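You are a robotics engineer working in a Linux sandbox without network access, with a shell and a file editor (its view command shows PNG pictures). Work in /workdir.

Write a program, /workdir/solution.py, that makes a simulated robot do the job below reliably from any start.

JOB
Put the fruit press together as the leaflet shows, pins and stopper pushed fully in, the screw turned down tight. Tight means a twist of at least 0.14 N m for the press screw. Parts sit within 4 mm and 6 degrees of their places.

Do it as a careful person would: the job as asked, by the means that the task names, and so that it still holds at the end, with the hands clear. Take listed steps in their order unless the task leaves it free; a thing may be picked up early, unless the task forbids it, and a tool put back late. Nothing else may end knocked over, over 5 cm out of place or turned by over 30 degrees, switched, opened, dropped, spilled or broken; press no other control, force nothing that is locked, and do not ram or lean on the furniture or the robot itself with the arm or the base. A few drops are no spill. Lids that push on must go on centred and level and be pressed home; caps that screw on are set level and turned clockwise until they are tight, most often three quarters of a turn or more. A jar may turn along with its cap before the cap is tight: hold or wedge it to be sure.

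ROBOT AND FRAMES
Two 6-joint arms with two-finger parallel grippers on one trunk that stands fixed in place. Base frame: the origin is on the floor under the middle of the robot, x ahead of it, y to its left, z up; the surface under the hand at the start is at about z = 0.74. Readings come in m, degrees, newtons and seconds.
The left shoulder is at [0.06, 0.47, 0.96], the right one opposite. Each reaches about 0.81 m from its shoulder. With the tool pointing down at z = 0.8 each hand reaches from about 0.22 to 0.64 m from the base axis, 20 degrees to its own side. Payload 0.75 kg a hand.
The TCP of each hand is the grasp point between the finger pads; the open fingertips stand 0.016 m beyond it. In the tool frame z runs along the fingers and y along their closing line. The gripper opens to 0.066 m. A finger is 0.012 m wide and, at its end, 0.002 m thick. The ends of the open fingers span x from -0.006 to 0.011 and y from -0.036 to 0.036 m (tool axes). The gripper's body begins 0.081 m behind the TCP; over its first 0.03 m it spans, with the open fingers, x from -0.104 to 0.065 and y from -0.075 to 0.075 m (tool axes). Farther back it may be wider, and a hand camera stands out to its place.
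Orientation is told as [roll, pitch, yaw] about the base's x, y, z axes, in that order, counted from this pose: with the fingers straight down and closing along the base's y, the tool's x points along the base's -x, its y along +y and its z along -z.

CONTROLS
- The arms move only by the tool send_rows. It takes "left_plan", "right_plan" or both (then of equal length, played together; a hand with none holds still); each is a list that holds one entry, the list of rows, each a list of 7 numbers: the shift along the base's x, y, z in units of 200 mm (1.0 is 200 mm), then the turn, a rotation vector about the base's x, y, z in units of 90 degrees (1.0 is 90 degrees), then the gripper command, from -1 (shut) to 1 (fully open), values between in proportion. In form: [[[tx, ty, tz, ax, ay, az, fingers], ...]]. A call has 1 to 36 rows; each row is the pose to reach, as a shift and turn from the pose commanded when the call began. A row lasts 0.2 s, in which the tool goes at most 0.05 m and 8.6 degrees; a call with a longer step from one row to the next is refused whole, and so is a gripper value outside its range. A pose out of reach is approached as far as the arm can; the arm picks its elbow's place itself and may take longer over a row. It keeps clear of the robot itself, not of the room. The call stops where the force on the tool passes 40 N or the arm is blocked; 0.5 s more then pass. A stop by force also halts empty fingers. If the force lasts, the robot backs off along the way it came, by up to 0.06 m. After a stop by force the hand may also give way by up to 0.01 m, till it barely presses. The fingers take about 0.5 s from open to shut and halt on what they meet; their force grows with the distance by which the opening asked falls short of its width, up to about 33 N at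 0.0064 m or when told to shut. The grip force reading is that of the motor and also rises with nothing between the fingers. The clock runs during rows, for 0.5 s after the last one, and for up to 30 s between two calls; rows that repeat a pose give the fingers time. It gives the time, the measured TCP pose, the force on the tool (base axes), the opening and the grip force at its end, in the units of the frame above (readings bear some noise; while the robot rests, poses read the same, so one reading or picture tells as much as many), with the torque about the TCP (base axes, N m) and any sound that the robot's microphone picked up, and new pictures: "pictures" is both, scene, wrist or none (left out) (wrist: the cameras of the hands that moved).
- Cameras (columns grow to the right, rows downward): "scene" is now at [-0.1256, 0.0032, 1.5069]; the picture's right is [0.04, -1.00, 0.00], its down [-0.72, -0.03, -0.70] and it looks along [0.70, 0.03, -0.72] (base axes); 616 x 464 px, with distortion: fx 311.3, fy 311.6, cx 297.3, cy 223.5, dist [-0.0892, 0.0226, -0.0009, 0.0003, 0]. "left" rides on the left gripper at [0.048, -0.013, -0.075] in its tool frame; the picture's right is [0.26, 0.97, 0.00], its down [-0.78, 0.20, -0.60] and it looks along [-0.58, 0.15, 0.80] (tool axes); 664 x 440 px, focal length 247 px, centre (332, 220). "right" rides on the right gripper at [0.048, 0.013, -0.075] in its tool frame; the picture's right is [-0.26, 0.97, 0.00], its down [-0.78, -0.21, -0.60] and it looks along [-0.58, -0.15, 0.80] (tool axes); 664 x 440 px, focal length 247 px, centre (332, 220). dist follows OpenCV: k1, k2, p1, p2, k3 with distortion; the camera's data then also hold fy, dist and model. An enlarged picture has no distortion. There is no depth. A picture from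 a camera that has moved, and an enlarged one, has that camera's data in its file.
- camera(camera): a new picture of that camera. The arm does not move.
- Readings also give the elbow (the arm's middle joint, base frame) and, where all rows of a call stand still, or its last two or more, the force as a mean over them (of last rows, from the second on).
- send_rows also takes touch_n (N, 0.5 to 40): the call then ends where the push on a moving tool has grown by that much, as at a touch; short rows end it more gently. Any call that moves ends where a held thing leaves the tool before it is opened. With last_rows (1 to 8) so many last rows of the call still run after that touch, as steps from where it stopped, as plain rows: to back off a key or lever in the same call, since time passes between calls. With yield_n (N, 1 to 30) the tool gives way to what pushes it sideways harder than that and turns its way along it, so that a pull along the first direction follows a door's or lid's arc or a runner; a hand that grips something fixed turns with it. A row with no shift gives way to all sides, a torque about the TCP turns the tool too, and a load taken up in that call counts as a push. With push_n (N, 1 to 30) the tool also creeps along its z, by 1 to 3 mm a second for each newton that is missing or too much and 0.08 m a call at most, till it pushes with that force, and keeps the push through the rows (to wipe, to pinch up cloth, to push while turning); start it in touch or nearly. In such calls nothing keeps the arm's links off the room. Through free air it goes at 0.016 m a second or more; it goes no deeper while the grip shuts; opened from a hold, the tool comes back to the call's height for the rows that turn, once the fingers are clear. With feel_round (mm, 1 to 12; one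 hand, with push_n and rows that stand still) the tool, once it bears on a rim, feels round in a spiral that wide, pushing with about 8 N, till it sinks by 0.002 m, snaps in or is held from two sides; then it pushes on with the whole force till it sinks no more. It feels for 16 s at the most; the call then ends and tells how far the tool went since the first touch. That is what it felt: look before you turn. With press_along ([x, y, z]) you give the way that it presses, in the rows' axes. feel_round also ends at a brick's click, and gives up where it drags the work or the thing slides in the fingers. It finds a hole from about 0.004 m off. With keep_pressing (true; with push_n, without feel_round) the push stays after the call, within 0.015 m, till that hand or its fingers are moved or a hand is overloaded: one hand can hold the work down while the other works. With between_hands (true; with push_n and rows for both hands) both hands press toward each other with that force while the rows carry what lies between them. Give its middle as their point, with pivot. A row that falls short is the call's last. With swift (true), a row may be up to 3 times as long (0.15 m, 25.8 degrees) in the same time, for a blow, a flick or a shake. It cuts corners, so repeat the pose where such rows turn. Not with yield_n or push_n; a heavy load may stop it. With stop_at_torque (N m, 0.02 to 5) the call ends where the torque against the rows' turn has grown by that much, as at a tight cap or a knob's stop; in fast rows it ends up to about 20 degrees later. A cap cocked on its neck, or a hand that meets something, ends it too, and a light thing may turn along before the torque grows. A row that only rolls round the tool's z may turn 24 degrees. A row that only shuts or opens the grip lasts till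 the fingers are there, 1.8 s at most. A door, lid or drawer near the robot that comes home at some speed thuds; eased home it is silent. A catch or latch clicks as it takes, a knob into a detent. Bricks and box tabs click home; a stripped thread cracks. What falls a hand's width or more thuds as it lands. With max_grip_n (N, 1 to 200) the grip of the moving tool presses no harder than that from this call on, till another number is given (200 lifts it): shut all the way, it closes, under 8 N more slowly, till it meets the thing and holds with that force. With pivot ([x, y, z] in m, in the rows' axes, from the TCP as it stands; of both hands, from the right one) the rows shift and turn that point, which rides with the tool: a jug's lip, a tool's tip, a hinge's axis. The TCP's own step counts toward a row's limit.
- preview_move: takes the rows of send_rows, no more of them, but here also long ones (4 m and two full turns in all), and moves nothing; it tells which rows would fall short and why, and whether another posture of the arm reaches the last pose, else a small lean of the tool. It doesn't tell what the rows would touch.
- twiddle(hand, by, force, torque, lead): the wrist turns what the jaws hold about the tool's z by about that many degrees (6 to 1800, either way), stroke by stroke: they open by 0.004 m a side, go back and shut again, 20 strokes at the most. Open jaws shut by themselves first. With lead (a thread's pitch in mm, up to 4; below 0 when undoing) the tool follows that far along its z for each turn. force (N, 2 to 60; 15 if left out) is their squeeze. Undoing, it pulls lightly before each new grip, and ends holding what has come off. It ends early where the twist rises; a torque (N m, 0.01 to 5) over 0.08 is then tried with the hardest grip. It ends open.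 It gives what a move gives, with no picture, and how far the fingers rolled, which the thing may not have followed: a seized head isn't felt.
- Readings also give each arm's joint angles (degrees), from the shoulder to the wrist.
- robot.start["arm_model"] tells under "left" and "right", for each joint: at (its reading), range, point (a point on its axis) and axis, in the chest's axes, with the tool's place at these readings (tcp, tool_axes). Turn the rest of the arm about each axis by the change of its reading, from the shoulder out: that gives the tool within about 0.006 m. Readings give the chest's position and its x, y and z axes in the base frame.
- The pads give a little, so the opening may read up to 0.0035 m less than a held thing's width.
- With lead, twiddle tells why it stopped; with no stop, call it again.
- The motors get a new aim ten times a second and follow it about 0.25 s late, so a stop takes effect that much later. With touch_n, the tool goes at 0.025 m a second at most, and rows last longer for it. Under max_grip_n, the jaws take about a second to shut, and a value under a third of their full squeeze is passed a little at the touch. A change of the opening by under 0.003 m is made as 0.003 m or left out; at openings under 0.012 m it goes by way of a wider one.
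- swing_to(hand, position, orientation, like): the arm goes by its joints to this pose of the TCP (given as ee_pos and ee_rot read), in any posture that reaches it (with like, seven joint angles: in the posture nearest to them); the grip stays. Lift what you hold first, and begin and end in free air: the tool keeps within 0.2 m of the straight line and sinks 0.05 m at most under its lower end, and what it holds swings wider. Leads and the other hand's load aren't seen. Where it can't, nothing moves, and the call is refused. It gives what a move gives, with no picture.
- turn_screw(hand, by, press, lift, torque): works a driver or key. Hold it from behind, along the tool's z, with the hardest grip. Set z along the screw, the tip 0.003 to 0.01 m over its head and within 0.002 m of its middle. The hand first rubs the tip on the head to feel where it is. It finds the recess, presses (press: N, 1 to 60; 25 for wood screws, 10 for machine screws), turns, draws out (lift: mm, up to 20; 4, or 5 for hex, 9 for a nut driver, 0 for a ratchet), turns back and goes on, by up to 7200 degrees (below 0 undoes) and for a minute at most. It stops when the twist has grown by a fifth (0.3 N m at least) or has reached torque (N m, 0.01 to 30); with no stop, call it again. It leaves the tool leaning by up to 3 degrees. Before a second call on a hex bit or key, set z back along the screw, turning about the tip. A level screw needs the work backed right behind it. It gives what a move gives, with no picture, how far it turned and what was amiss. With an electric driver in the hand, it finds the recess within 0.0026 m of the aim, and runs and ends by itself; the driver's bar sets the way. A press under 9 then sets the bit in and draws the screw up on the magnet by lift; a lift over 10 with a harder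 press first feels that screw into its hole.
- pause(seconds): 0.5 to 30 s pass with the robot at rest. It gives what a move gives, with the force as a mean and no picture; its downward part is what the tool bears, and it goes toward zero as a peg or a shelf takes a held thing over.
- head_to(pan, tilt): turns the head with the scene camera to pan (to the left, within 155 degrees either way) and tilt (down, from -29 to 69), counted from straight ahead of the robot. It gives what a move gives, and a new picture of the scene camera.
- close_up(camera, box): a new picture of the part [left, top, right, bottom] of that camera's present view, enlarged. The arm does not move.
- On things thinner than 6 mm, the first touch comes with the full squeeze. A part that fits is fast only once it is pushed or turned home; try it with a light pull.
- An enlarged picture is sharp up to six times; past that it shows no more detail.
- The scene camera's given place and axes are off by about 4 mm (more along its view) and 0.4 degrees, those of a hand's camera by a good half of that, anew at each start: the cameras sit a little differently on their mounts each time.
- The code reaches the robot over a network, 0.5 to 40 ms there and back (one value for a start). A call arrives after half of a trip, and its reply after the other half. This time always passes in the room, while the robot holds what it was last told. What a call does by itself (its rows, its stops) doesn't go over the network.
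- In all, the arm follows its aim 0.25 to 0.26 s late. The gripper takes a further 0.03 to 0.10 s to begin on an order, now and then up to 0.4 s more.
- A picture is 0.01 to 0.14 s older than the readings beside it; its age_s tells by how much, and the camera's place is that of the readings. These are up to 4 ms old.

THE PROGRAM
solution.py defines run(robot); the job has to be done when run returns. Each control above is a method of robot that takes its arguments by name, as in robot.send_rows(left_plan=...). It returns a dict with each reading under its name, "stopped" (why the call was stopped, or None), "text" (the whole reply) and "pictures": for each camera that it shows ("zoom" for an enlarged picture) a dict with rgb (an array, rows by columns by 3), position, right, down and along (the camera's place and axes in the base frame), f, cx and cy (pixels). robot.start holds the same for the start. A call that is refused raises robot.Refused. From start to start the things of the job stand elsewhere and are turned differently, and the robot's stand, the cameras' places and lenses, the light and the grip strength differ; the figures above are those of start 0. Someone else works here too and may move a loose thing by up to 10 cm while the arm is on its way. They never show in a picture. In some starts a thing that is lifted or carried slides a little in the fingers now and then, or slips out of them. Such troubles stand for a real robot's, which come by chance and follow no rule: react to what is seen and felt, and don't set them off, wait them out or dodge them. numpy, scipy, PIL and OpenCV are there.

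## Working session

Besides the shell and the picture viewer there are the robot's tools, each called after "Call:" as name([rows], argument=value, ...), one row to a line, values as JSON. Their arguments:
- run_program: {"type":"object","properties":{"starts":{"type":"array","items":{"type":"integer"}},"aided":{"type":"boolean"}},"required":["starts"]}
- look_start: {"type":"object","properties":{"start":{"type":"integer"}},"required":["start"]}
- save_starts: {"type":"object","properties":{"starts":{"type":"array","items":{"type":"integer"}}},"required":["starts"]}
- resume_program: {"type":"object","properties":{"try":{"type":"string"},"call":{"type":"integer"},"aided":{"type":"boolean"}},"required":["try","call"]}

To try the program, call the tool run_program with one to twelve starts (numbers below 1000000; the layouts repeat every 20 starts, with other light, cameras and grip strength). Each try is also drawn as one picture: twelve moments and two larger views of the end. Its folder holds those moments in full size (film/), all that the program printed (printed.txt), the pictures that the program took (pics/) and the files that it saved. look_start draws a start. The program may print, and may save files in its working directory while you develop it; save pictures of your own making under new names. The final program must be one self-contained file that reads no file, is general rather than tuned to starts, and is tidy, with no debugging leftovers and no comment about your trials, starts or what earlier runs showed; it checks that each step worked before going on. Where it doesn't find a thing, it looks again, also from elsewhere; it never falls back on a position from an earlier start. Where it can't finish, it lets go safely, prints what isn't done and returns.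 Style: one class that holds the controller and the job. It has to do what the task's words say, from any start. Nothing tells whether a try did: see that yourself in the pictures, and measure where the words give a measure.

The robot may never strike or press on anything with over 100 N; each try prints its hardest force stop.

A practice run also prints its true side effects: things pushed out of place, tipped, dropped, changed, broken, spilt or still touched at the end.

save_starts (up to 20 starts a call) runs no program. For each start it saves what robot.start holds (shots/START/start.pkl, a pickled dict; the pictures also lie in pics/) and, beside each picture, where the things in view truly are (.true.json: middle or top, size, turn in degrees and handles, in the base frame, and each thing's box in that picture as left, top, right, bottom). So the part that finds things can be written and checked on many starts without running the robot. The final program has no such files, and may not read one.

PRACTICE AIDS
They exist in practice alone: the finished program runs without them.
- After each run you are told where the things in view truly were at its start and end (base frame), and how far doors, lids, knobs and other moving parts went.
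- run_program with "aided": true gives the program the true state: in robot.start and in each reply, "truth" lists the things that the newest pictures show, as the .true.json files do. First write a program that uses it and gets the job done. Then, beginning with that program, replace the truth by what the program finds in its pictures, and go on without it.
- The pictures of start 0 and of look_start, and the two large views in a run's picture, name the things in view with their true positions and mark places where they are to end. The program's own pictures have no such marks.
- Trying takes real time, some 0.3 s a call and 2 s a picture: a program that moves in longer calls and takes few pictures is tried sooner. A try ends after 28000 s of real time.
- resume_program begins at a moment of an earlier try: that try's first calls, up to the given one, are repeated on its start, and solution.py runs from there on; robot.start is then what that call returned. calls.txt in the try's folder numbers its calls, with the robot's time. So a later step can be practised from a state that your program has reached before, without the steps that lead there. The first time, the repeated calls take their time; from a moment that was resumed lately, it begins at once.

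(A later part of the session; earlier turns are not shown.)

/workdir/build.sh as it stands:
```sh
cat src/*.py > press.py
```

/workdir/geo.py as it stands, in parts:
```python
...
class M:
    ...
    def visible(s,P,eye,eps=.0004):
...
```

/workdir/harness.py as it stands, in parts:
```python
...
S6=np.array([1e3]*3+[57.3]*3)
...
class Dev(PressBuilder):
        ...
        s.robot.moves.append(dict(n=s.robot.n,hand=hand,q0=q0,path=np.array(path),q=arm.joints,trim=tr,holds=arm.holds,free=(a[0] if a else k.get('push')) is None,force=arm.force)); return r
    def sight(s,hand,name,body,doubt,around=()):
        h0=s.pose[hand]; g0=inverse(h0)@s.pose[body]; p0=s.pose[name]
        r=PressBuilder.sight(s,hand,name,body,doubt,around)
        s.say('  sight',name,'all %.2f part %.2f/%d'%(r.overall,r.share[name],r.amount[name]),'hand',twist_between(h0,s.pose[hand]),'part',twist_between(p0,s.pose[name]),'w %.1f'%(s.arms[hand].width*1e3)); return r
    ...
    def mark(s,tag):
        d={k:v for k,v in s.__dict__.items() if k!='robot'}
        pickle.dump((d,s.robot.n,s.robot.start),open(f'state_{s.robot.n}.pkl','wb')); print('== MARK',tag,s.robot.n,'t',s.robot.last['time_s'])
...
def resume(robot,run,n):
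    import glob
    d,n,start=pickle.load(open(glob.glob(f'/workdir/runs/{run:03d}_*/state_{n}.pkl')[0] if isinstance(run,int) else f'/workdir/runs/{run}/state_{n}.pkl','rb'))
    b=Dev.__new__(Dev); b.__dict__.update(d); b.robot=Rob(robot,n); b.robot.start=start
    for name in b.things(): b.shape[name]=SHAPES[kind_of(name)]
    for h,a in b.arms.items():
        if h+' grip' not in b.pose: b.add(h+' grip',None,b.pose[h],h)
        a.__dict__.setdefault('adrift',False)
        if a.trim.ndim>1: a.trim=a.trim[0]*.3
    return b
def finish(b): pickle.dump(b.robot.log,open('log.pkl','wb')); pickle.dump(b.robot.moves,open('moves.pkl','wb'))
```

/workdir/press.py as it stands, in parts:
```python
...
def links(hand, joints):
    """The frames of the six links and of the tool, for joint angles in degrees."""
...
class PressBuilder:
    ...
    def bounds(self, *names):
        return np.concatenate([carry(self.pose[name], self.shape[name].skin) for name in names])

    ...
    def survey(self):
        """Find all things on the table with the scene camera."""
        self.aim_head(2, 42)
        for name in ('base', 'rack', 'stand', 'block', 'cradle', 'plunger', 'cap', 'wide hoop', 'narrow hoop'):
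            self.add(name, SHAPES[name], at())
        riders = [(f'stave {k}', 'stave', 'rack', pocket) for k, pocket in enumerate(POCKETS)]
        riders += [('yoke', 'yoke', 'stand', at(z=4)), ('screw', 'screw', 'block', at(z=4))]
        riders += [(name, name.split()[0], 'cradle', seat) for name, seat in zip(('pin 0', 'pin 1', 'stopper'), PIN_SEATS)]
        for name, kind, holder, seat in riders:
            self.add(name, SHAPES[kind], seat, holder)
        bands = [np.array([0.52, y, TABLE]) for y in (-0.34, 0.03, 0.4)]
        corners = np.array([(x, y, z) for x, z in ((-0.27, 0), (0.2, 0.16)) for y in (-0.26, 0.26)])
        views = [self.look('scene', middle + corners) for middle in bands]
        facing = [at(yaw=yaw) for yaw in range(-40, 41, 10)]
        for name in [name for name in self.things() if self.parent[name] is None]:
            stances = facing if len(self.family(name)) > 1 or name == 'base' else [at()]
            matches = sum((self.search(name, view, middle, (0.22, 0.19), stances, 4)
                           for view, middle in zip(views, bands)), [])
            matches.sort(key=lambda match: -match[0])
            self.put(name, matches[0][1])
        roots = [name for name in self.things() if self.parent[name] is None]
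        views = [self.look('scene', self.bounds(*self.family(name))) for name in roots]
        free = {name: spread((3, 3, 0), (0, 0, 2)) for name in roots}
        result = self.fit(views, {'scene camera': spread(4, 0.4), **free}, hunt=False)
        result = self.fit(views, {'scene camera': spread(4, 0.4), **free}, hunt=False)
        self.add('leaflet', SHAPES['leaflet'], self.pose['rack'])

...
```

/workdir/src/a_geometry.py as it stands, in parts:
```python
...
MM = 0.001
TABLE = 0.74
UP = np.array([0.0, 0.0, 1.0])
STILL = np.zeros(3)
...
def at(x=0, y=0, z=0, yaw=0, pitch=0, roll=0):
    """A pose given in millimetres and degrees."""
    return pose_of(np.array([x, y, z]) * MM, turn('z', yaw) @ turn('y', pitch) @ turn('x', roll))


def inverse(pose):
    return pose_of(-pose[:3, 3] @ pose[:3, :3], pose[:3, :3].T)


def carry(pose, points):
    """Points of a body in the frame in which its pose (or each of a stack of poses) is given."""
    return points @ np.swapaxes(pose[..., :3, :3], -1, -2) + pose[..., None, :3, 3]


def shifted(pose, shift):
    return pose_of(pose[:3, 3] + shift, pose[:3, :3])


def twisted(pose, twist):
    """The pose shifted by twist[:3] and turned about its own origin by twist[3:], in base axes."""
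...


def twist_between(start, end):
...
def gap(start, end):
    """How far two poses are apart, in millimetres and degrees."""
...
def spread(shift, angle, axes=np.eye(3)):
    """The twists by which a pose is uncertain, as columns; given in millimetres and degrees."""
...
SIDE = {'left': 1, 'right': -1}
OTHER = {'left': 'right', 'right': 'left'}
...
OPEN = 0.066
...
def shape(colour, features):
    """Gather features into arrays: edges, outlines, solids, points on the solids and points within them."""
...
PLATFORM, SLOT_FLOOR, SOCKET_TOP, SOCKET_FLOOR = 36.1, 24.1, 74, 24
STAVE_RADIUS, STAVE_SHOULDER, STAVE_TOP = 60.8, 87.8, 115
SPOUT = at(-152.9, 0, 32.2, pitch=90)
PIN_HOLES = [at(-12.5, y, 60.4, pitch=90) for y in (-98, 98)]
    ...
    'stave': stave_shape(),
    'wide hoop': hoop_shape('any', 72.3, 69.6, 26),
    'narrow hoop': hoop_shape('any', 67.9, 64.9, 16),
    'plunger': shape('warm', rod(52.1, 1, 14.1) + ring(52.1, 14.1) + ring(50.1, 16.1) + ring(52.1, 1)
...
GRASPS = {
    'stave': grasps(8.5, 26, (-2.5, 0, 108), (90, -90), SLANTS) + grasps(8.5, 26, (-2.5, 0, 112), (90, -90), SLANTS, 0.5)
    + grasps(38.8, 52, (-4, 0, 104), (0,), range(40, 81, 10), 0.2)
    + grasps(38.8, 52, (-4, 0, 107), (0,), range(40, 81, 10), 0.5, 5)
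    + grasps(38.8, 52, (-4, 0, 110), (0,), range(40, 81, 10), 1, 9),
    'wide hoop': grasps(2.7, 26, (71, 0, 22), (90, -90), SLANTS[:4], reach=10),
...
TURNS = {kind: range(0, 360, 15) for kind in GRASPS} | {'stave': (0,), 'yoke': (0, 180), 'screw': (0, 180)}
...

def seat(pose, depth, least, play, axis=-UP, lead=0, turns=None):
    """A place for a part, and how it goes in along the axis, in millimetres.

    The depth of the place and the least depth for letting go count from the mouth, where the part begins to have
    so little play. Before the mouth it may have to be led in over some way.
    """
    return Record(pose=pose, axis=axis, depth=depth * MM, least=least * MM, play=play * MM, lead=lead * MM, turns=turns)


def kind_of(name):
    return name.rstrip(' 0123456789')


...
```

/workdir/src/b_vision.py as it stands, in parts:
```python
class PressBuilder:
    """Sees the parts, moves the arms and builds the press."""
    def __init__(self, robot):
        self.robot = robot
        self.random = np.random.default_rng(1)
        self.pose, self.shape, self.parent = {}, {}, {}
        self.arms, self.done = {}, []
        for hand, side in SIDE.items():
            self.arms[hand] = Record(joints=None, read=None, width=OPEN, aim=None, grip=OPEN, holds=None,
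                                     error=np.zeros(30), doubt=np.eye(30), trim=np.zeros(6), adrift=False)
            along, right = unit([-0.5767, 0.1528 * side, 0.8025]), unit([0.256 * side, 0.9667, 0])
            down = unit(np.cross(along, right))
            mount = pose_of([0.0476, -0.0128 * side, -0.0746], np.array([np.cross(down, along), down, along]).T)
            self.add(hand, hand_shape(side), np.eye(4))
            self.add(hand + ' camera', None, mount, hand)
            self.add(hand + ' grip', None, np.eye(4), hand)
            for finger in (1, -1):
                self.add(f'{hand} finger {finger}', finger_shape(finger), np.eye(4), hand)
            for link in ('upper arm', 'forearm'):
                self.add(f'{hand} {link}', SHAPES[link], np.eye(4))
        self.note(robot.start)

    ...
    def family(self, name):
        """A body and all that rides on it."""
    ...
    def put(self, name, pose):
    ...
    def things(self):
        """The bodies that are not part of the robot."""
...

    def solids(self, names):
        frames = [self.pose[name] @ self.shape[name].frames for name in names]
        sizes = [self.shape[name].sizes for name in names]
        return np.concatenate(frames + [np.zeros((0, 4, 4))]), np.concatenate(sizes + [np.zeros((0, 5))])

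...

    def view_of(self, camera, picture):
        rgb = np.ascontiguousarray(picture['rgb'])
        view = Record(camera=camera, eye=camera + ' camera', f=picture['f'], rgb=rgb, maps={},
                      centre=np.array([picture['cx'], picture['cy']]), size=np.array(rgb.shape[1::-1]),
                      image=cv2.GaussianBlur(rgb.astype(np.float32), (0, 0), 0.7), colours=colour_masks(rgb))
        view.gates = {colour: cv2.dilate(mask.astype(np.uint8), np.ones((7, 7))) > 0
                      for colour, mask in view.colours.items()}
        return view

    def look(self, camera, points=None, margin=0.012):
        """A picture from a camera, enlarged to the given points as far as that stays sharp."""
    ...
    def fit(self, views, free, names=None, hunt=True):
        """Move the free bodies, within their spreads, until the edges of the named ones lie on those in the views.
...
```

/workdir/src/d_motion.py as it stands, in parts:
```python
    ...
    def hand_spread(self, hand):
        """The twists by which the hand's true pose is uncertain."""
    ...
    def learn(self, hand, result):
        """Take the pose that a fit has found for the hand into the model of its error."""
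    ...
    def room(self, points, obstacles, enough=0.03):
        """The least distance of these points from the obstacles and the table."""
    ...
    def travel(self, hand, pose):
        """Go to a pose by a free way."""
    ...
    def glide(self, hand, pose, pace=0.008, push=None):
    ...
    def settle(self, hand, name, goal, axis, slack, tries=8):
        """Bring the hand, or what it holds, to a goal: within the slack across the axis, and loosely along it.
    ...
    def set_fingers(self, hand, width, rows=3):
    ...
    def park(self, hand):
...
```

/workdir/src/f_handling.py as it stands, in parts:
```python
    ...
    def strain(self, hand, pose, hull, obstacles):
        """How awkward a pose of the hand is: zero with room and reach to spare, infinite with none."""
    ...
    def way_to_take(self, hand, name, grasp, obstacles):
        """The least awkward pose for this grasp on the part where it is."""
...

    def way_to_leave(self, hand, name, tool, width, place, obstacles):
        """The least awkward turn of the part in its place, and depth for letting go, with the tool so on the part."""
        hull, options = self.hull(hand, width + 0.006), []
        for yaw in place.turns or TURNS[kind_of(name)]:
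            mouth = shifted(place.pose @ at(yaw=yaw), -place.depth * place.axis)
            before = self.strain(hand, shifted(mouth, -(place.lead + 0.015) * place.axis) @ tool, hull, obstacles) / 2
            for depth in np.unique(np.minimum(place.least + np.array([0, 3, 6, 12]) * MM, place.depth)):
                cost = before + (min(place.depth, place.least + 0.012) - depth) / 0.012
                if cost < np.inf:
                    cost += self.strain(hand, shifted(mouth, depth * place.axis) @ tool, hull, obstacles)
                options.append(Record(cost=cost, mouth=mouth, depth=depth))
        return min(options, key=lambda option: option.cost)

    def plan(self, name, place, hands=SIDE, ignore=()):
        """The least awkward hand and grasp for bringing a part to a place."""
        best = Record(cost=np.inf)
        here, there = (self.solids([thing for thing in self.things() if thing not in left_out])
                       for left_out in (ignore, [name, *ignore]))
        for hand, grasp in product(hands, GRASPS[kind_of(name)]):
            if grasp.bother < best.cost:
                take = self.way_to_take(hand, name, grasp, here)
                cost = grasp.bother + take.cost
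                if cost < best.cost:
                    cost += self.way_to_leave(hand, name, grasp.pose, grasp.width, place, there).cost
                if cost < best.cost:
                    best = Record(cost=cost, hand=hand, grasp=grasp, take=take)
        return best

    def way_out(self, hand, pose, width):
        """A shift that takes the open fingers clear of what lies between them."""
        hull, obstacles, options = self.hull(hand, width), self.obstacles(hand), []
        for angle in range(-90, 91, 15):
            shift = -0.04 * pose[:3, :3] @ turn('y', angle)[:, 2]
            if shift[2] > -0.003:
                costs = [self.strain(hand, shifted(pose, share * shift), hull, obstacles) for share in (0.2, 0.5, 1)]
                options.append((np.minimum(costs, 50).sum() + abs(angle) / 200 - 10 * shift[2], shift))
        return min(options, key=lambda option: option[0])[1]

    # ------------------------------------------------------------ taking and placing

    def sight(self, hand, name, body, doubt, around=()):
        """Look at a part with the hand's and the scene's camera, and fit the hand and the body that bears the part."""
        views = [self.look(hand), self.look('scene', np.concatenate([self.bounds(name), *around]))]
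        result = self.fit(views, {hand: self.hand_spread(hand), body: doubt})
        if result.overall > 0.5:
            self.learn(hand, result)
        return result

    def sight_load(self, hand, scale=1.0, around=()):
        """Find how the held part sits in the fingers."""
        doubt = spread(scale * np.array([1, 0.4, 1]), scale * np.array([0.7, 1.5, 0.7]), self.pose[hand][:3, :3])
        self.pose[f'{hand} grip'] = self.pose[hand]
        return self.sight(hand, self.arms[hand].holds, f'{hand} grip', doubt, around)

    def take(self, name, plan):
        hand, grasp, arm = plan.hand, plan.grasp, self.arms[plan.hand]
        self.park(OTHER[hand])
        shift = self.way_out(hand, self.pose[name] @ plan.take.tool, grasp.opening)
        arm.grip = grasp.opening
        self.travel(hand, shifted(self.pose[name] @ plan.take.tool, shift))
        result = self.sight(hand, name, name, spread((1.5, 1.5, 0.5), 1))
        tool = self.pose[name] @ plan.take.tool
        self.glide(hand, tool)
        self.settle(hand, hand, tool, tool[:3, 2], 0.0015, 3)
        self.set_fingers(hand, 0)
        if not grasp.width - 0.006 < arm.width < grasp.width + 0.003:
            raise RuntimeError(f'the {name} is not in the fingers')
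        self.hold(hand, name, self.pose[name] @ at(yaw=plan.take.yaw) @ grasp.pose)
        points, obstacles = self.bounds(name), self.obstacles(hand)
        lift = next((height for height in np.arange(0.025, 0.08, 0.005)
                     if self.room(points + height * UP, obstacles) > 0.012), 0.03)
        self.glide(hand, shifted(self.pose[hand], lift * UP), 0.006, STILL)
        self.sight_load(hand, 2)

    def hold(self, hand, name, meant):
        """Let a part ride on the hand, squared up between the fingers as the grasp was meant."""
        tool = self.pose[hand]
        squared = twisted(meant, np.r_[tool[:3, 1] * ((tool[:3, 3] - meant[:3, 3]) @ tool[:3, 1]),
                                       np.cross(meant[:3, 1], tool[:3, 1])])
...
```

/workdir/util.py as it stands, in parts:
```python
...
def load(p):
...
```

Call:
resume_program(try="022_start0", call=187)

```text
start 0: the program ran to its end; ended at 327 s after 24 calls; force stops 0; side effects: none; picture: runs/023_start0/film.png
truly, at the start (base frame, m): basket stave middle [0.6, 0.441, 0.801], turned -90.0 degrees; basket stave middle [0.6, 0.377, 0.801], turned -90.0 degrees; basket stave middle [0.6, 0.313, 0.801], turned -90.0 degrees; basket stave middle [0.6, 0.249, 0.801], turned -90.0 degrees; basket stave middle [0.66, 0.441, 0.801], turned -90.0 degrees; basket stave middle [0.66, 0.377, 0.801], turned -90.0 degrees; basket stave middle [0.66, 0.313, 0.801], turned -90.0 degrees; basket stave middle [0.66, 0.249, 0.801], turned -90.0 degrees; wide black hoop middle [0.382, 0.277, 0.753], turned -82.0 degrees; narrow bright hoop middle [0.384, 0.468, 0.748], turned -107.0 degrees; press plunger middle [0.36, -0.065, 0.807], turned -67.0 degrees; thrust cap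 middle [0.468, -0.287, 0.75], turned -117.0 degrees; press yoke middle [0.565, -0.385, 0.856], turned 0.0 degrees; yoke pin middle [0.601, -0.213, 0.761], turned -90.0 degrees; yoke pin middle [0.601, -0.255, 0.761], turned -90.0 degrees; spout stopper middle [0.601, -0.297, 0.761], turned -90.0 degrees
truly, at the end (base frame, m): basket stave middle [0.6, 0.441, 0.801], turned -90.0 degrees; basket stave middle [0.6, 0.377, 0.801], turned -90.0 degrees; basket stave middle [0.6, 0.313, 0.801], turned -90.0 degrees; basket stave middle [0.6, 0.249, 0.801], turned -90.0 degrees; basket stave middle [0.66, 0.441, 0.801], turned -90.0 degrees; basket stave middle [0.66, 0.377, 0.801], turned -90.0 degrees; basket stave middle [0.66, 0.313, 0.801], turned -90.0 degrees; basket stave middle [0.66, 0.249, 0.801], turned -90.0 degrees; wide black hoop middle [0.382, 0.277, 0.753], turned -82.0 degrees; narrow bright hoop middle [0.384, 0.468, 0.748], turned -107.0 degrees; press plunger middle [0.585, 0.047, 0.843], turned -95.0 degrees; thrust cap middle [0.585, 0.048, 0.909], turned -40.0 degrees; press yoke middle [0.588, 0.051, 0.876], turned 90.0 degrees; yoke pin middle [0.601, -0.213, 0.761], turned -90.0 degrees; yoke pin middle [0.601, -0.255, 0.761], turned -90.0 degrees; spout stopper middle [0.433, 0.05, 0.772], turned -85.0 degrees
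190 before 0.76 0.77 [  0.31   0.92 212.05] 76.846 yoke [ 0.8   0.78 24.06]
191 elbow 49.547
192 lag [-0.1  1.1  1.  -0.1 -0.1  0.1]
195 after 0.73 0.68 [  1.85   0.87 212.68] 28.047 yoke [ 1.11  1.   24.87]
198 before 0.76 0.75 [  2.76   0.93 212.15] 28.116 yoke [ 0.87  1.04 25.07]
199 elbow 46.105
200 lag [ 1.6  0.  -3.   0.   0.1 -0.2]
203 after 0.76 0.79 [  3.14   0.96 211.86] 21.42 yoke [ 0.66  0.96 24.89]
206 before 0.75 0.75 [  3.35   0.4  211.79] 20.983 yoke [ 0.5   0.93 24.85]
207 elbow 49.391
208 lag [-0.   0.3  0.2 -0.4  0.   0. ]
211 after 0.75 0.80 [  3.41   0.79 207.96] -151.711 yoke [ 0.2   0.97 24.77]
== MARK cranked 211 t 326.6
```

```bash
cd /workdir
cp -r src old/src_ctx3
python - <<'EOF'
p='src/a_geometry.py'; s=open(p).read()
a=s.index("def seat(pose"); b=s.index("def kind_of")
s=s[:a]+'''LOOSENESS = {'stave': ((0.8, 0.6, 0.5), (0.8, 3, 1)), 'yoke': ((0.8, 0.8, 0.7), (1, 0.3, 0.3)),
             'screw': ((1, 1, 1.5), (1, 1, 8)), 'plunger': ((1.3, 1.3, 0.5), (0.4, 0.4, 0))}
LYING = [at(z=9, yaw=yaw, pitch=90) for yaw in range(0, 360, 15)]
STANCES = {'pin': LYING, 'stopper': LYING}


def seat(pose, depth, least, play, axis=-UP, lead=0, most=None, turns=None, snug=''):
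    """A place for a part, and how it goes in along the axis, in millimetres.

    Depths count from the mouth, where the part begins to have so little play: that of the place, and the least and
    most for letting go. Before the mouth it may have to be led in over some way. The fingers may brush things of
    the snug kind.
    """
    most = min(depth, least + 12) if most is None else most
    return Record(pose=pose, axis=axis, depth=depth * MM, least=least * MM, most=most * MM, play=play * MM,
                  lead=lead * MM, turns=turns, snug=snug)


'''+s[b:]
open(p,'w').write(s)

p='src/f_handling.py'; s=open(p).read()
a=s.index("    def way_to_leave"); b=s.index("    def way_out")
s=s[:a]+'''    def way_to_leave(self, hand, name, tool, width, place, obstacles):
        """The least awkward turn of the part in its place, and depth for letting go, with the tool so on the part."""
        hull, options = self.hull(hand, width + 0.006), []
        for yaw in place.turns or TURNS[kind_of(name)]:
            mouth = shifted(place.pose @ at(yaw=yaw), -place.depth * place.axis)
            before = self.strain(hand, shifted(mouth, -(place.lead + 0.015) * place.axis) @ tool, hull, obstacles) / 2
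            for depth in np.unique(np.minimum(place.least + np.array([0, 3, 6, 12]) * MM, place.most)):
                cost = before + (place.most - depth) / 0.012
                if cost < np.inf:
                    cost += self.strain(hand, shifted(mouth, depth * place.axis) @ tool, hull, obstacles)
                options.append(Record(cost=cost, mouth=mouth, depth=depth))
        return min(options, key=lambda option: option.cost)

    def around_place(self, name, place, ignore=()):
        """The solids that the hand has to keep clear of when it leaves a part in its place."""
        return self.solids([thing for thing in self.things()
                            if thing not in (name, *ignore) and kind_of(thing) != place.snug])

    def plan(self, name, place, hands=SIDE, ignore=()):
        """The least awkward hand and grasp for bringing a part to a place."""
        best = Record(cost=np.inf)
        here = self.solids([thing for thing in self.things() if thing not in ignore])
        there = self.around_place(name, place, ignore)
        for hand, grasp in product(hands, GRASPS[kind_of(name)]):
            if grasp.bother < best.cost:
                take = self.way_to_take(hand, name, grasp, here)
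                cost = grasp.bother + take.cost
                if cost < best.cost:
                    cost += self.way_to_leave(hand, name, grasp.pose, grasp.width, place, there).cost
                if cost < best.cost:
                    best = Record(cost=cost, hand=hand, grasp=grasp, take=take)
        return best

'''+s[b:]
a=s.index("    # ------------------------------------------------------------ taking and placing")
s=s[:a]+'''    # ------------------------------------------------------------ taking and placing

    def looseness(self, name):
        """The twists by which a part that nothing holds may be off its known pose."""
        return spread(*LOOSENESS.get(kind_of(name), (1.2, (1.5, 1.5, 0))), self.pose[name][:3, :3])

    def sight(self, hand, name, body=None, doubt=None, around=()):
        """Look at a part with the hand's and the scene's camera, and fit the hand and the body that bears the part.

        Tells whether the part was seen there.
        """
        body, doubt = (name, self.looseness(name)) if body is None else (body, doubt)
        views = [self.look(hand), self.look('scene', np.concatenate([self.bounds(name), *around]))]
        result = self.fit(views, {hand: self.hand_spread(hand), body: doubt})
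        if result.share[name] < 0.65:
            first = self.pose[body]
            if self.fit(views, {body: 4 * doubt}, self.visible(body)).share[name] > result.share[name] + 0.08:
                result = self.fit(views, {hand: self.hand_spread(hand), body: doubt})
            else:
                self.put(body, first)
        if result.overall > 0.45:
            self.learn(hand, result)
        self.last_sight = result
        return result.share[name] > 0.45

    def sight_load(self, hand, scale=1.0, around=()):
        """Find how the held part sits in the fingers."""
        arm = self.arms[hand]
        doubt = spread(scale * np.array([1, 0.4, 1]), scale * np.array([1, 1.5, 0.7]), self.pose[hand][:3, :3])
        self.pose[f'{hand} grip'] = self.pose[hand]
        if not self.grips(hand) or not self.sight(hand, arm.holds, f'{hand} grip', doubt, around):
            raise RuntimeError(f'the {arm.holds} is not seen in the fingers')

    def grips(self, hand):
        """Whether the fingers still stand as far apart as on the part that they took."""
        arm = self.arms[hand]
        return arm.holds is not None and arm.width > max(arm.held_width - 0.006, 0.001)

    def take(self, name, plan):
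        hand, grasp, arm = plan.hand, plan.grasp, self.arms[plan.hand]
        self.park(OTHER[hand])
        shift = self.way_out(hand, self.pose[name] @ plan.take.tool, grasp.opening)
        arm.grip = grasp.opening
        self.travel(hand, shifted(self.pose[name] @ plan.take.tool, shift))
        if not self.sight(hand, name):
            raise RuntimeError(f'the {name} is not where it was')
        tool = self.pose[name] @ plan.take.tool
        self.glide(hand, tool)
        self.settle(hand, hand, tool, tool[:3, 2], 0.0015, 3)
        if gap(self.pose[hand], tool)[0] > 6:
            raise RuntimeError(f'the hand does not get to the {name}')
        self.set_fingers(hand, 0)
        if not max(grasp.width - 0.006, 0.001) < arm.width < grasp.width + 0.003:
            raise RuntimeError(f'the {name} is not in the fingers')
        self.hold(hand, name, self.pose[name] @ at(yaw=plan.take.yaw) @ grasp.pose)
        self.lift(hand)
        self.sight_load(hand, 2)

    def hold(self, hand, name, meant):
        """Let a part ride on the hand, squared up between the fingers as the grasp was meant."""
        tool, arm = self.pose[hand], self.arms[hand]
        squared = twisted(meant, np.r_[tool[:3, 1] * ((tool[:3, 3] - meant[:3, 3]) @ tool[:3, 1]),
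                                       np.cross(meant[:3, 1], tool[:3, 1])])
        self.put(name, squared @ inverse(meant) @ self.pose[name])
        self.parent[name], arm.holds, arm.held_width = f'{hand} grip', name, arm.width

    def lift(self, hand, way=UP):
        """Draw the held part out of what it stands in."""
        points, obstacles = self.bounds(self.arms[hand].holds), self.obstacles(hand)
        length = next((length for length in np.arange(0.025, 0.08, 0.005)
                       if self.room(points + length * way, obstacles) > 0.012), 0.03)
        self.glide(hand, shifted(self.pose[hand], length * way), 0.006, STILL)

    def let_go(self, hand):
        """Open the fingers as far as there is room for them, and draw back."""
        arm = self.arms[hand]
        obstacles = self.obstacles(hand)
        opening = next((width for width in np.minimum(arm.width + np.array([0.024, 0.018, 0.013]), OPEN)
                        if self.room(carry(self.pose[hand], self.hull(hand, width)), obstacles) > 0.003),
                       arm.width + 0.01)
        if arm.holds:
            self.parent[arm.holds], arm.holds = None, None
        self.set_fingers(hand, opening)
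        self.glide(hand, shifted(self.pose[hand], self.way_out(hand, self.pose[hand], opening)), 0.006)

    def tool_for(self, hand, pose):
        """The pose of the tool that brings its load to this pose."""
        return pose @ inverse(self.pose[self.arms[hand].holds]) @ self.pose[hand]

    def insert(self, hand, place):
        """Lead the held part into its place, far enough for letting go. Returns the pose that it should sink to."""
        arm, axis = self.arms[hand], place.axis
        name = arm.holds
        leave = self.way_to_leave(hand, name, inverse(self.pose[name]) @ self.pose[hand], arm.width, place,
                                  self.around_place(name, place))
        self.say('leave', leave.cost, leave.depth)
        if leave.cost == np.inf:
            raise RuntimeError(f'the {name} cannot be put in as it is held')
        around, entered = [carry(leave.mouth, self.shape[name].skin)], min(0.003, leave.depth - 0.0015)

        def depth():
            return (self.pose[name] - leave.mouth)[:3, 3] @ axis

        def tool_at(depth):
            return self.tool_for(hand, shifted(leave.mouth, depth * axis))

        self.travel(hand, tool_at(-place.lead - 0.025))
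        self.sight_load(hand, 1, around)
        for attempt in range(12):
            self.glide(hand, tool_at(entered - 0.007), push=STILL if attempt else None)
            self.sight_load(hand, 0.5, around)
            ok = self.settle(hand, name, shifted(leave.mouth, (entered - 0.006) * axis), axis, place.play, 3)
            self.say('settled', ok, twist_between(leave.mouth, self.pose[name]))
            for force in (0.5, 2.5):
                if depth() < entered:
                    self.glide(hand, tool_at(min(entered + 0.001, leave.depth)), 0.003, force * axis * (entered > 0))
                    self.say('pressed', twist_between(leave.mouth, self.pose[name]))
            if depth() < entered:
                continue
            for force in (0, 2, 4, 6):
                if depth() < leave.depth - 0.0012:
                    self.glide(hand, tool_at(leave.depth), 0.004, force * axis)
                    self.say('deeper', force, twist_between(leave.mouth, self.pose[name]))
            self.sight_load(hand, 0.7, around)
            self.say('in', leave.depth * 1000, twist_between(leave.mouth, self.pose[name]))
            if depth() > leave.depth - 0.0025 and gap(leave.mouth, self.pose[name])[1] < 3:
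                return shifted(leave.mouth, place.depth * axis)
        raise RuntimeError(f'the {name} does not go in')

    def push_home(self, hand, place):
        """Push the held part along its axis, harder as long as it is not fully in."""
        name = self.arms[hand].holds
        for force in (6, 10, 14):
            self.glide(hand, shifted(self.pose[hand], 0.001 * place.axis), 0.0004, force * place.axis)
            self.sight_load(hand)
            self.say('pushed', force, twist_between(place.pose, self.pose[name])[:3] * 1e3)
            if (place.pose - self.pose[name])[:3, 3] @ place.axis < 0.0008:
                break

    def set_down(self, hand, spot):
        """Put the held part on the table."""
        arm = self.arms[hand]
        name = arm.holds
        pose = self.way_to_leave(hand, name, inverse(self.pose[name]) @ self.pose[hand], arm.width, spot,
                                 self.around_place(name, spot)).mouth
        self.travel(hand, self.tool_for(hand, shifted(pose, 0.025 * UP)))
        self.sight_load(hand)
        self.glide(hand, self.tool_for(hand, shifted(pose, 0.004 * UP)))
        self.glide(hand, self.tool_for(hand, pose), 0.002, -1.5 * UP)
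        self.set_fingers(hand, max(arm.width + 0.006, 0.0125))
        self.let_go(hand)
'''
open(p,'w').write(s)

p='src/b_vision.py'; s=open(p).read()
s=s.replace("""    def solids(self, names):""","""    def visible(self, name):
        \"\"\"Those of a body's family that have a shape.\"\"\"
        return [member for member in self.family(name) if member in self.shape]

    def solids(self, names):""")
s=s.replace("holds=None,\n","holds=None, held_width=0.0,\n")
open(p,'w').write(s)

p='harness.py'; s=open(p).read()
a=s.index("    def sight("); b=s.index("    def view_of")
s=s[:a]+'''    def sight(s,hand,name,body=None,doubt=None,around=()):
        h0=s.pose[hand]; p0=s.pose[name]
        ok=PressBuilder.sight(s,hand,name,body,doubt,around); r=s.last_sight
        s.say('  sight',name,'all %.2f part %.2f/%d'%(r.overall,r.share[name],r.amount[name]),'hand',twist_between(h0,s.pose[hand]),'part',twist_between(p0,s.pose[name]),'w %.1f'%(s.arms[hand].width*1e3)); return ok
'''+s[b:]
s=s.replace("a.__dict__.setdefault('adrift',False)","a.__dict__.setdefault('adrift',False); a.__dict__.setdefault('held_width',a.width)")
open(p,'w').write(s)
EOF
cat > src/g_job.py <<'EOF'

    # ------------------------------------------------------------ the job

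    def say(self, *words):
        pass

    def slots(self):
        return [seat(self.pose['base'] @ at(yaw=yaw) @ at(STAVE_RADIUS, 0, SLOT_FLOOR), 12, 4, 0.75)
                for yaw in (22.5, 67.5, 157.5, 112.5, -22.5, -67.5, -112.5, -157.5)]

    def places(self):
        base = self.pose['base']
        ahead, shoulder, top = base[:3, 0], SLOT_FLOOR + STAVE_SHOULDER, SLOT_FLOOR + STAVE_TOP
        return {
            'wide hoop': seat(base @ at(z=PLATFORM), shoulder - PLATFORM, -4, 1, lead=top - shoulder, most=-4, snug='stave'),
            'narrow hoop': seat(base @ at(z=shoulder), top - shoulder, 6, 1, most=6, snug='stave'),
            'plunger': seat(base @ at(z=PLATFORM), top - PLATFORM, 91, 1.2),
            'cap': seat(base @ at(z=159), 12, 9, 1.2),
            'yoke': seat(base @ at(z=SOCKET_FLOOR, yaw=90), 50, 50, 0.75),
            'pin 0': seat(base @ PIN_HOLES[0] @ at(z=-23), 24, 24, 0.75, ahead),
            'pin 1': seat(base @ PIN_HOLES[1] @ at(z=-23), 24, 24, 0.75, ahead),
            'screw': seat(self.pose['yoke'] @ at(z=188.4), 36, 35, 1.5, turns=range(0, 360, 15)),
            'stopper': seat(base @ SPOUT @ at(z=-23), 24, 24, 1, ahead),
        }

    def choose_stave(self, index, costs):
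        """The stave for this slot that leaves the easiest ones for the later slots."""
        waiting, options = [name for name in costs if name not in self.done], []
        for name in waiting:
            rest = np.array([costs[other][index + 1:] for other in waiting if other != name]).reshape(7 - index, 7 - index)
            plan = self.plan(name, self.slots()[index], ['left'])
            options.append((min(plan.cost, 99) + rest[linear_sum_assignment(rest)].sum(), name))
        return min(options)[1]

    def set_staves(self):
        staves = [f'stave {k}' for k in range(8)]
        costs = {name: [min(self.plan(name, slot, ['left'], staves).cost, 99) for slot in self.slots()] for name in staves}
        for index, slot in enumerate(self.slots()):
            self.bring(self.choose_stave(index, costs), slot)

    def spots(self, name):
        """Free places on the table for putting a part down, between the two arms."""
        others = self.solids([thing for thing in self.things() if thing != name])
        stance = STANCES.get(kind_of(name), [at()])[0]
        for (x, y), yaw in product(sorted(product((340, 280, 400), range(-180, 181, 60)), key=lambda xy: abs(xy[1])), (0,)):
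            pose = at(x, y, TABLE / MM, yaw) @ stance
            if self.room(carry(pose, self.shape[name].skin) + 0.04 * UP, others, 0.05) > 0.039 and \
                    self.room(carry(pose, self.shape[name].skin) + 0.015 * UP, others, 0.05) > 0.0145:
                yield seat(pose, 0, 0, 2)

    def restage(self, name, place):
        """Move a part to a spot on the table from where one grasp serves to bring it to its place."""
        known, options = self.pose[name], []
        for spot in self.spots(name):
            first = self.plan(name, spot)
            self.put(name, spot.pose)
            options.append((first.cost + self.plan(name, place).cost, first, spot))
            self.put(name, known)
            self.say('spot', spot.pose[:3, 3], first.cost, options[-1][0])
            if options[-1][0] < 10:
                break
        cost, first, spot = min(options, key=lambda option: option[0], default=(np.inf, None, None))
        if cost == np.inf:
            raise RuntimeError(f'no grasp serves for the {name}')
        self.take(name, first)
        self.set_down(first.hand, spot)
        if not self.sight(first.hand, name):
            raise RuntimeError(f'the {name} has not stayed where it was put')

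    def bring(self, name, place):
        """Bring a part into its place."""
        plan = self.plan(name, place)
        if plan.cost > 30:
            self.restage(name, place)
            plan = self.plan(name, place)
        self.say('>>', name, plan.hand, plan.cost, plan.grasp.pose[:3, 3] * 1e3, plan.grasp.pose[:3, 2], plan.grasp.bother)
        self.take(name, plan)
        home = self.insert(plan.hand, place)
        if kind_of(name) in ('pin', 'stopper'):
            self.push_home(plan.hand, place)
        self.let_go(plan.hand)
        self.put(name, home)
        seen = self.sight(plan.hand, name)
        self.say('<< final', name, seen, twist_between(home, self.pose[name]))
        self.done.append(name)
        self.mark(name)
EOF
sh build.sh; cat > solution.py <<'EOF'
import sys; sys.path.insert(0,'/workdir')
from harness import *
def run(robot):
    b=resume(robot,8,41)
    try:
      b.set_staves()
      for name in list(b.places())[:8]: b.bring(name,b.places()[name])
    except Exception: traceback.print_exc(limit=-2); b.mark('fail')
    finish(b); print('\n'*1500)
EOF
```

```text
(no output)
```

Call:
resume_program(try="008_start0", call=41)

```text
start 0: the program ran to its end; ended at 396 s after 207 calls; force stops 1, the hardest at 40 N; side effects: pr yoke is still touched; picture: runs/024_start0/film.png
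truly, at the start (base frame, m): basket stave middle [0.6, 0.441, 0.801], turned -90.0 degrees; basket stave middle [0.6, 0.377, 0.801], turned -90.0 degrees; basket stave middle [0.6, 0.313, 0.801], turned -90.0 degrees; basket stave middle [0.6, 0.249, 0.801], turned -90.0 degrees; basket stave middle [0.66, 0.441, 0.801], turned -90.0 degrees; basket stave middle [0.66, 0.377, 0.801], turned -90.0 degrees; basket stave middle [0.66, 0.313, 0.801], turned -90.0 degrees; basket stave middle [0.66, 0.249, 0.801], turned -90.0 degrees; wide black hoop middle [0.382, 0.277, 0.753], turned -82.0 degrees; narrow bright hoop middle [0.384, 0.468, 0.748], turned -107.0 degrees; press plunger middle [0.36, -0.065, 0.807], turned -67.0 degrees; thrust cap middle [0.468, -0.287, 0.75], turned -117.0 degrees; press yoke middle [0.565, -0.385, 0.856], turned 0.0 degrees; yoke pin middle [0.601, -0.213, 0.761], turned -90.0 degrees; yoke pin middle [0.601, -0.255, 0.761], turned -90.0 degrees; spout stopper middle [0.601, -0.297, 0.761], turned -90.0 degrees
truly, at the end (base frame, m): basket stave middle [0.6, 0.441, 0.801], turned -90.0 degrees; basket stave middle [0.529, 0.074, 0.821], turned 67.0 degrees; basket stave middle [0.561, 0.107, 0.821], turned 23.0 degrees; basket stave middle [0.608, 0.106, 0.821], turned -22.0 degrees; basket stave middle [0.66, 0.441, 0.801], turned -90.0 degrees; basket stave middle [0.589, 0.041, 0.783], turned -116.0 degrees; basket stave middle [0.641, 0.073, 0.821], turned -68.0 degrees; basket stave middle [0.66, 0.249, 0.801], turned -90.0 degrees; wide black hoop middle [0.382, 0.277, 0.753], turned -82.0 degrees; narrow bright hoop middle [0.384, 0.468, 0.748], turned -107.0 degrees; press plunger middle [0.36, -0.063, 0.807],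 turned -67.0 degrees; thrust cap middle [0.468, -0.287, 0.75], turned -117.0 degrees; press yoke middle [0.565, -0.387, 0.856], turned 0.0 degrees; yoke pin middle [0.604, -0.213, 0.761], turned -83.0 degrees; yoke pin middle [0.601, -0.255, 0.761], turned -90.0 degrees; spout stopper middle [0.601, -0.297, 0.761], turned -90.0 degrees
 -2.2  -1.2]
243   sight stave 5 all 0.84 part 0.77/53 hand [-0.9  1.5  1.  -0.  -0.   0.3] part [-1.  -4.9  2.9 -3.8  0.3 -0.5] w 8.0
243 in 7.0 [ -6.6  -5.8 -13.4  -0.7  -2.   -1.6]
247   sight stave 5 all 0.79 part 0.45/123 hand [-0.8  1.6  1.1  0.1 -0.   0.5] part [-2.   5.7 -0.8 -0.1  0.9 -0.1] w 17.6
247 << final stave 5 True [-2.   5.7 -0.8 -0.1  0.9 -0.1]
== MARK stave 5 247 t 390.2
247 >> stave 7 left 6.667 [ -8.97   0.   118.08] [ 0.77  0.   -0.64] 1.0
# 248 STOP stopped in row 12 (right hand): the force on the tool passed its limit at 40 N (the readings are from after the stop); the commanded pose is now the measured one
Traceback (most recent call last):
  File "/workdir/press.py", line 1036, in park
    self.travel(hand, self.park_pose(hand))
    ~~~~~~~~~~~^^^^^^^^^^^^^^^^^^^^^^^^^^^^
  File "/workdir/press.py", line 987, in travel
    raise RuntimeError(f'the {hand} arm was stopped on its way')
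RuntimeError: the right arm was stopped on its way
== MARK fail 248 t 396.2
```

```bash
cd /workdir; grep -E '>>|<<|STOP|thud|  in ' runs/024_start0/printed.txt | cut -c1-150; awk '$1>=205 && $1<=247' runs/024_start0/printed.txt | cut -c1-150
```

```text
41 >> stave 6 left 2.222 [ -2.5   0.  108. ] [ 0.   -0.87 -0.5 ] 0.0
67 << final stave 6 True [ 0.5  0.4 -0.  -0.  -0.3  0.5]
67 >> stave 3 left 0.076 [ -2.5   0.  108. ] [ 0.   -0.64 -0.77] 0.0
90 << final stave 3 True [-0.3 -0.2  0.1 -0.   0.1  0. ]
90 >> stave 1 left 2.795 [ -2.5   0.  108. ] [ 0.    0.77 -0.64] 0.0
115 << final stave 1 True [ 0.1 -0.1 -0.1 -0.1 -0.3  0.2]
115 >> stave 2 left 1.181 [ -2.5   0.  108. ] [ 0.   -0.64 -0.77] 0.0
142 << final stave 2 True [-0.7  0.9  0.1 -0.  -0.1  0.2]
160 >> stave 5 right 6.441 [ -2.5   0.  108. ] [ 0.    0.94 -0.34] 0.3
247 << final stave 5 True [-2.   5.7 -0.8 -0.1  0.9 -0.1]
247 >> stave 7 left 6.667 [ -8.97   0.   118.08] [ 0.77  0.   -0.64] 1.0
# 248 STOP stopped in row 12 (right hand): the force on the tool passed its limit at 40 N (the readings are from after the stop); the commanded pose i
207 settled False [ 1.6  0.7 13.2  0.3 -0.7 -0.5]
208 pressed [ 4.3  3.7 22.9  1.1 -1.6 -0.1]
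209 pressed [ 1.9  1.8 11.8  0.8 -1.3 -0. ]
212   sight stave 5 all 0.86 part 0.94/66 hand [ 0.2  0.8  0.4 -0.   0.   0.1] part [ 0.5  0.7  0.4 -0.1 -0.1 -0.1] w 7.8
215 settled False [-1.  -0.7  0.7  0.5 -0.4  0.1]
216 pressed [ 2.1  0.9 12.   0.5 -1.3 -0.1]
217 pressed [ 3.9  3.  22.5  1.  -1.5 -0.2]
220   sight stave 5 all 0.85 part 0.94/67 hand [-0.4  0.  -0.1 -0.1 -0.   0. ] part [-0.5 -0.3 -0.2 -0.1  0.1 -0.2] w 7.8
223 settled False [ 5.3  3.6 34.3  1.  -1.7 -0.4]
224 pressed [ 6.7  4.2 33.8  1.4 -2.6  0.1]
225 pressed [ 4.5  2.9 23.8  1.1 -2.1  0.1]
228   sight stave 5 all 0.83 part 0.67/66 hand [ 0.1  0.7  0.1 -0.1  0.  -0. ] part [ 0.2  2.8 -0.5  1.5 -0.2 -0.1] w 7.7
231 settled False [-1.9 -0.6 -1.3  1.1 -0.9 -0.3]
232 pressed [-3.2 -1.6 -1.2  0.3 -0.5  0.1]
233 pressed [-2.5 -0.1 -2.2  1.4 -0.6 -0.3]
236   sight stave 5 all 0.82 part 0.76/57 hand [-0.4  0.9  1.4  0.1 -0.1  0.3] part [-0.8 -2.1  1.6 -1.2  0.1  0. ] w 7.8
239 settled False [-5.5 -1.4 -1.6  1.9 -2.3 -0.9]
240 pressed [-4.6 -0.  -2.9  2.3 -1.7 -0.9]
241 pressed [ -5.6  -1.  -16.3   3.1  -2.2  -1.2]
243   sight stave 5 all 0.84 part 0.77/53 hand [-0.9  1.5  1.  -0.  -0.   0.3] part [-1.  -4.9  2.9 -3.8  0.3 -0.5] w 8.0
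243 in 7.0 [ -6.6  -5.8 -13.4  -0.7  -2.   -1.6]
247   sight stave 5 all 0.79 part 0.45/123 hand [-0.8  1.6  1.1  0.1 -0.   0.5] part [-2.   5.7 -0.8 -0.1  0.9 -0.1] w 17.6
247 << final stave 5 True [-2.   5.7 -0.8 -0.1  0.9 -0.1]
247 >> stave 7 left 6.667 [ -8.97   0.   118.08] [ 0.77  0.   -0.64] 1.0
```

```bash
cd /workdir; awk '$1>=142 && $1<=200' runs/024_start0/printed.txt | cut -c1-150 | head -30; python - <<'EOF'
from harness import *
M=pickle.load(open('runs/024_start0/moves.pkl','rb'))
for m in M:
    if 142<m['n']<=182 or m['n']>246:
        h=m['hand']; f=links(h,m['q'])
        print(m['n'],h,len(m['path']),'miss',(twist_between(links(h,m['path'][-1]).tool,f.tool)*S6)[:3],m['path'][-1].round(0),m['force'])
EOF
```

```text
142   sight stave 2 all 0.92 part 0.85/88 hand [-0.4 -0.   0.4 -0.   0.  -0. ] part [-0.7  0.9  0.1 -0.  -0.1  0.2] w 31.9
142 << final stave 2 True [-0.7  0.9  0.1 -0.  -0.1  0.2]
142 spot [0.28 0.   0.74] 0.4 6.248
145   sight stave 5 all 0.90 part 0.96/105 hand [ 1.9  0.3 -0.  -0.   0.  -0. ] part [ 0.  -0.   0.   0.1  0.1 -0.1] w 51.9
150   sight stave 5 all 0.91 part 0.94/92 hand [ 0.6 -0.1 -0.2 -0.1 -0.1 -0.1] part [ 0.5 -0.7  0.5 -0.3 -0.3 -0.1] w 38.1
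153   sight stave 5 all 0.82 part 0.91/43 hand [-2.1  1.5 -0.2  0.  -0.  -0.1] part [-1.7  1.6 -0.2 -0.1 -0.  -0.1] w 38.1
160   sight stave 5 all 0.84 part 0.91/58 hand [-0.8  0.5  0.2 -0.  -0.1  0. ] part [-0.8  0.2 -0.3 -0.1 -0.   0.2] w 65.9
160 >> stave 5 right 6.441 [ -2.5   0.  108. ] [ 0.    0.94 -0.34] 0.3
165   sight stave 5 all 0.85 part 0.91/146 hand [ 0.8 -0.5 -0.2 -0.  -0.2 -0.4] part [-0.2 -0.6 -0.   0.2 -0.   0.2] w 26.0
172   sight stave 5 all 0.84 part 0.93/81 hand [-0.1  0.1  0.5 -0.   0.  -0. ] part [ 0.1 -0.2 -0.4 -0.   0.2  0.2] w 8.0
172 leave 4.835 0.007
177   sight stave 5 all 0.87 part 0.94/63 hand [ 0.   2.1 -0.1 -0.5  0.2  0.1] part [ 0.2  2.  -0.7 -0.4 -0.  -0.6] w 8.0
180   sight stave 5 all 0.85 part 0.94/65 hand [-0.2  0.7 -0.3  0.  -0.   0. ] part [-0.6  0.7 -0.3 -0.1  0.2 -0.1] w 8.0
183 settled False [-1.4 -0.8 -0.2 -0.1  0.1 -0.2]
184 pressed [ 4.3  1.2 13.1  0.6 -1.  -0.1]
185 pressed [ 2.8  3.6 15.6  0.8 -1.1  0.2]
188   sight stave 5 all 0.84 part 0.94/65 hand [ 0.1  0.2 -0.3 -0.1  0.1  0.1] part [ 0.1  0.  -0.2 -0.1 -0.  -0.1] w 7.8
191 settled False [ 5.2  3.7 26.   0.8 -1.6  0.2]
192 pressed [ 3.1  1.8 12.8  0.5 -1.  -0.1]
193 pressed [ 5.2  4.  22.9  1.1 -1.6  0. ]
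196   sight stave 5 all 0.87 part 0.94/66 hand [ 0.3  0.5  0.2 -0.1  0.  -0.1] part [ 0.3  0.4  0.1 -0.1 -0.  -0.3] w 7.8
199 settled False [ 3.7  3.  21.9  0.5 -1.1 -0.2]
200 pressed [ 3.5  1.2 14.1  0.5 -0.9 -0.4]
143 left 18 miss [-0.12 -1.23 -0.41] [-12.  31.  89.  23.  22. -28.] [-4.9  0.4 -1.1]
146 left 5 miss [ 0.03  0.69 -0.87] [-12.  37.  87.  25.  19. -30.] [ 4.1 -0.3 -0.4]
148 left 5 miss [ 0.84 -0.57  0.9 ] [-12.  34.  86.  21.  22. -26.] [ 4.2 -1.1 -2.1]
151 left 28 miss [ 0.84  1.03 -2.62] [ -80.   36.   83.   47.   62. -102.] [-0.3 -0.3 -2.5]
154 left 3 miss [ 0.22 -0.2  -1.93] [ -80.   39.   83.   48.   61. -104.] [ 0.3 -2.8 -2. ]
155 left 2 miss [ 0.33  0.91 -0.41] [ -80.   39.   83.   48.   60. -104.] [-0.5  2.5 -1.2]
158 left 7 miss [ 0.28 -1.3  -0.24] [ -83.   35.   83.   47.   64. -103.] [ 0.1 -5.7 -0.8]
161 left 32 miss [ 0.72  0.02 -1.2 ] [ 24. -28. 105.   2. 104.  24.] [1.2 0.1 0.9]
163 right 28 miss [1.32 0.36 0.28] [  54.   26.  120.  -54.  -48. -155.] [ 0.9  1.6 -2.6]
166 right 6 miss [ 1.02 -0.39 -1.23] [  54.   32.  120.  -51.  -53. -161.] [ 1.9  2.2 -1.9]
167 right 1 miss [-0.23 -0.63 -1.15] [  54.   32.  120.  -51.  -53. -161.] [-0.8 -0.2 -0.3]
168 right 1 miss [-0.05  0.    0.67] [  54.   32.  120.  -51.  -53. -161.] [-0.1 -2.2 -1.3]
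170 right 5 miss [-0.09 -0.44  0.88] [  53.   28.  121.  -54.  -51. -157.] [-0.5  0.5 -0.6]
175 right 27 miss [0.98 0.68 6.6 ] [ 34.  67.  31.  65.  31. 102.] [-9.1 -5.7  0.9]
178 right 4 miss [-0.54 -0.26  2.33] [34. 69. 33. 69. 31. 97.] [-10.8  -5.8   1.2]
181 right 1 miss [-0.02 -0.96 -1.78] [34. 69. 33. 69. 31. 96.] [-9.2 -5.3  1.1]
182 right 1 miss [-0.18 -0.14 -2.84] [34. 68. 33. 70. 30. 95.] [ 9.3  5.8 -4.4]
248 right 24 miss [ 261.34  348.24 -205.44] [-27. -29. 107.  -2.  99. -30.] [-10.1  -2.3   1.2]
```

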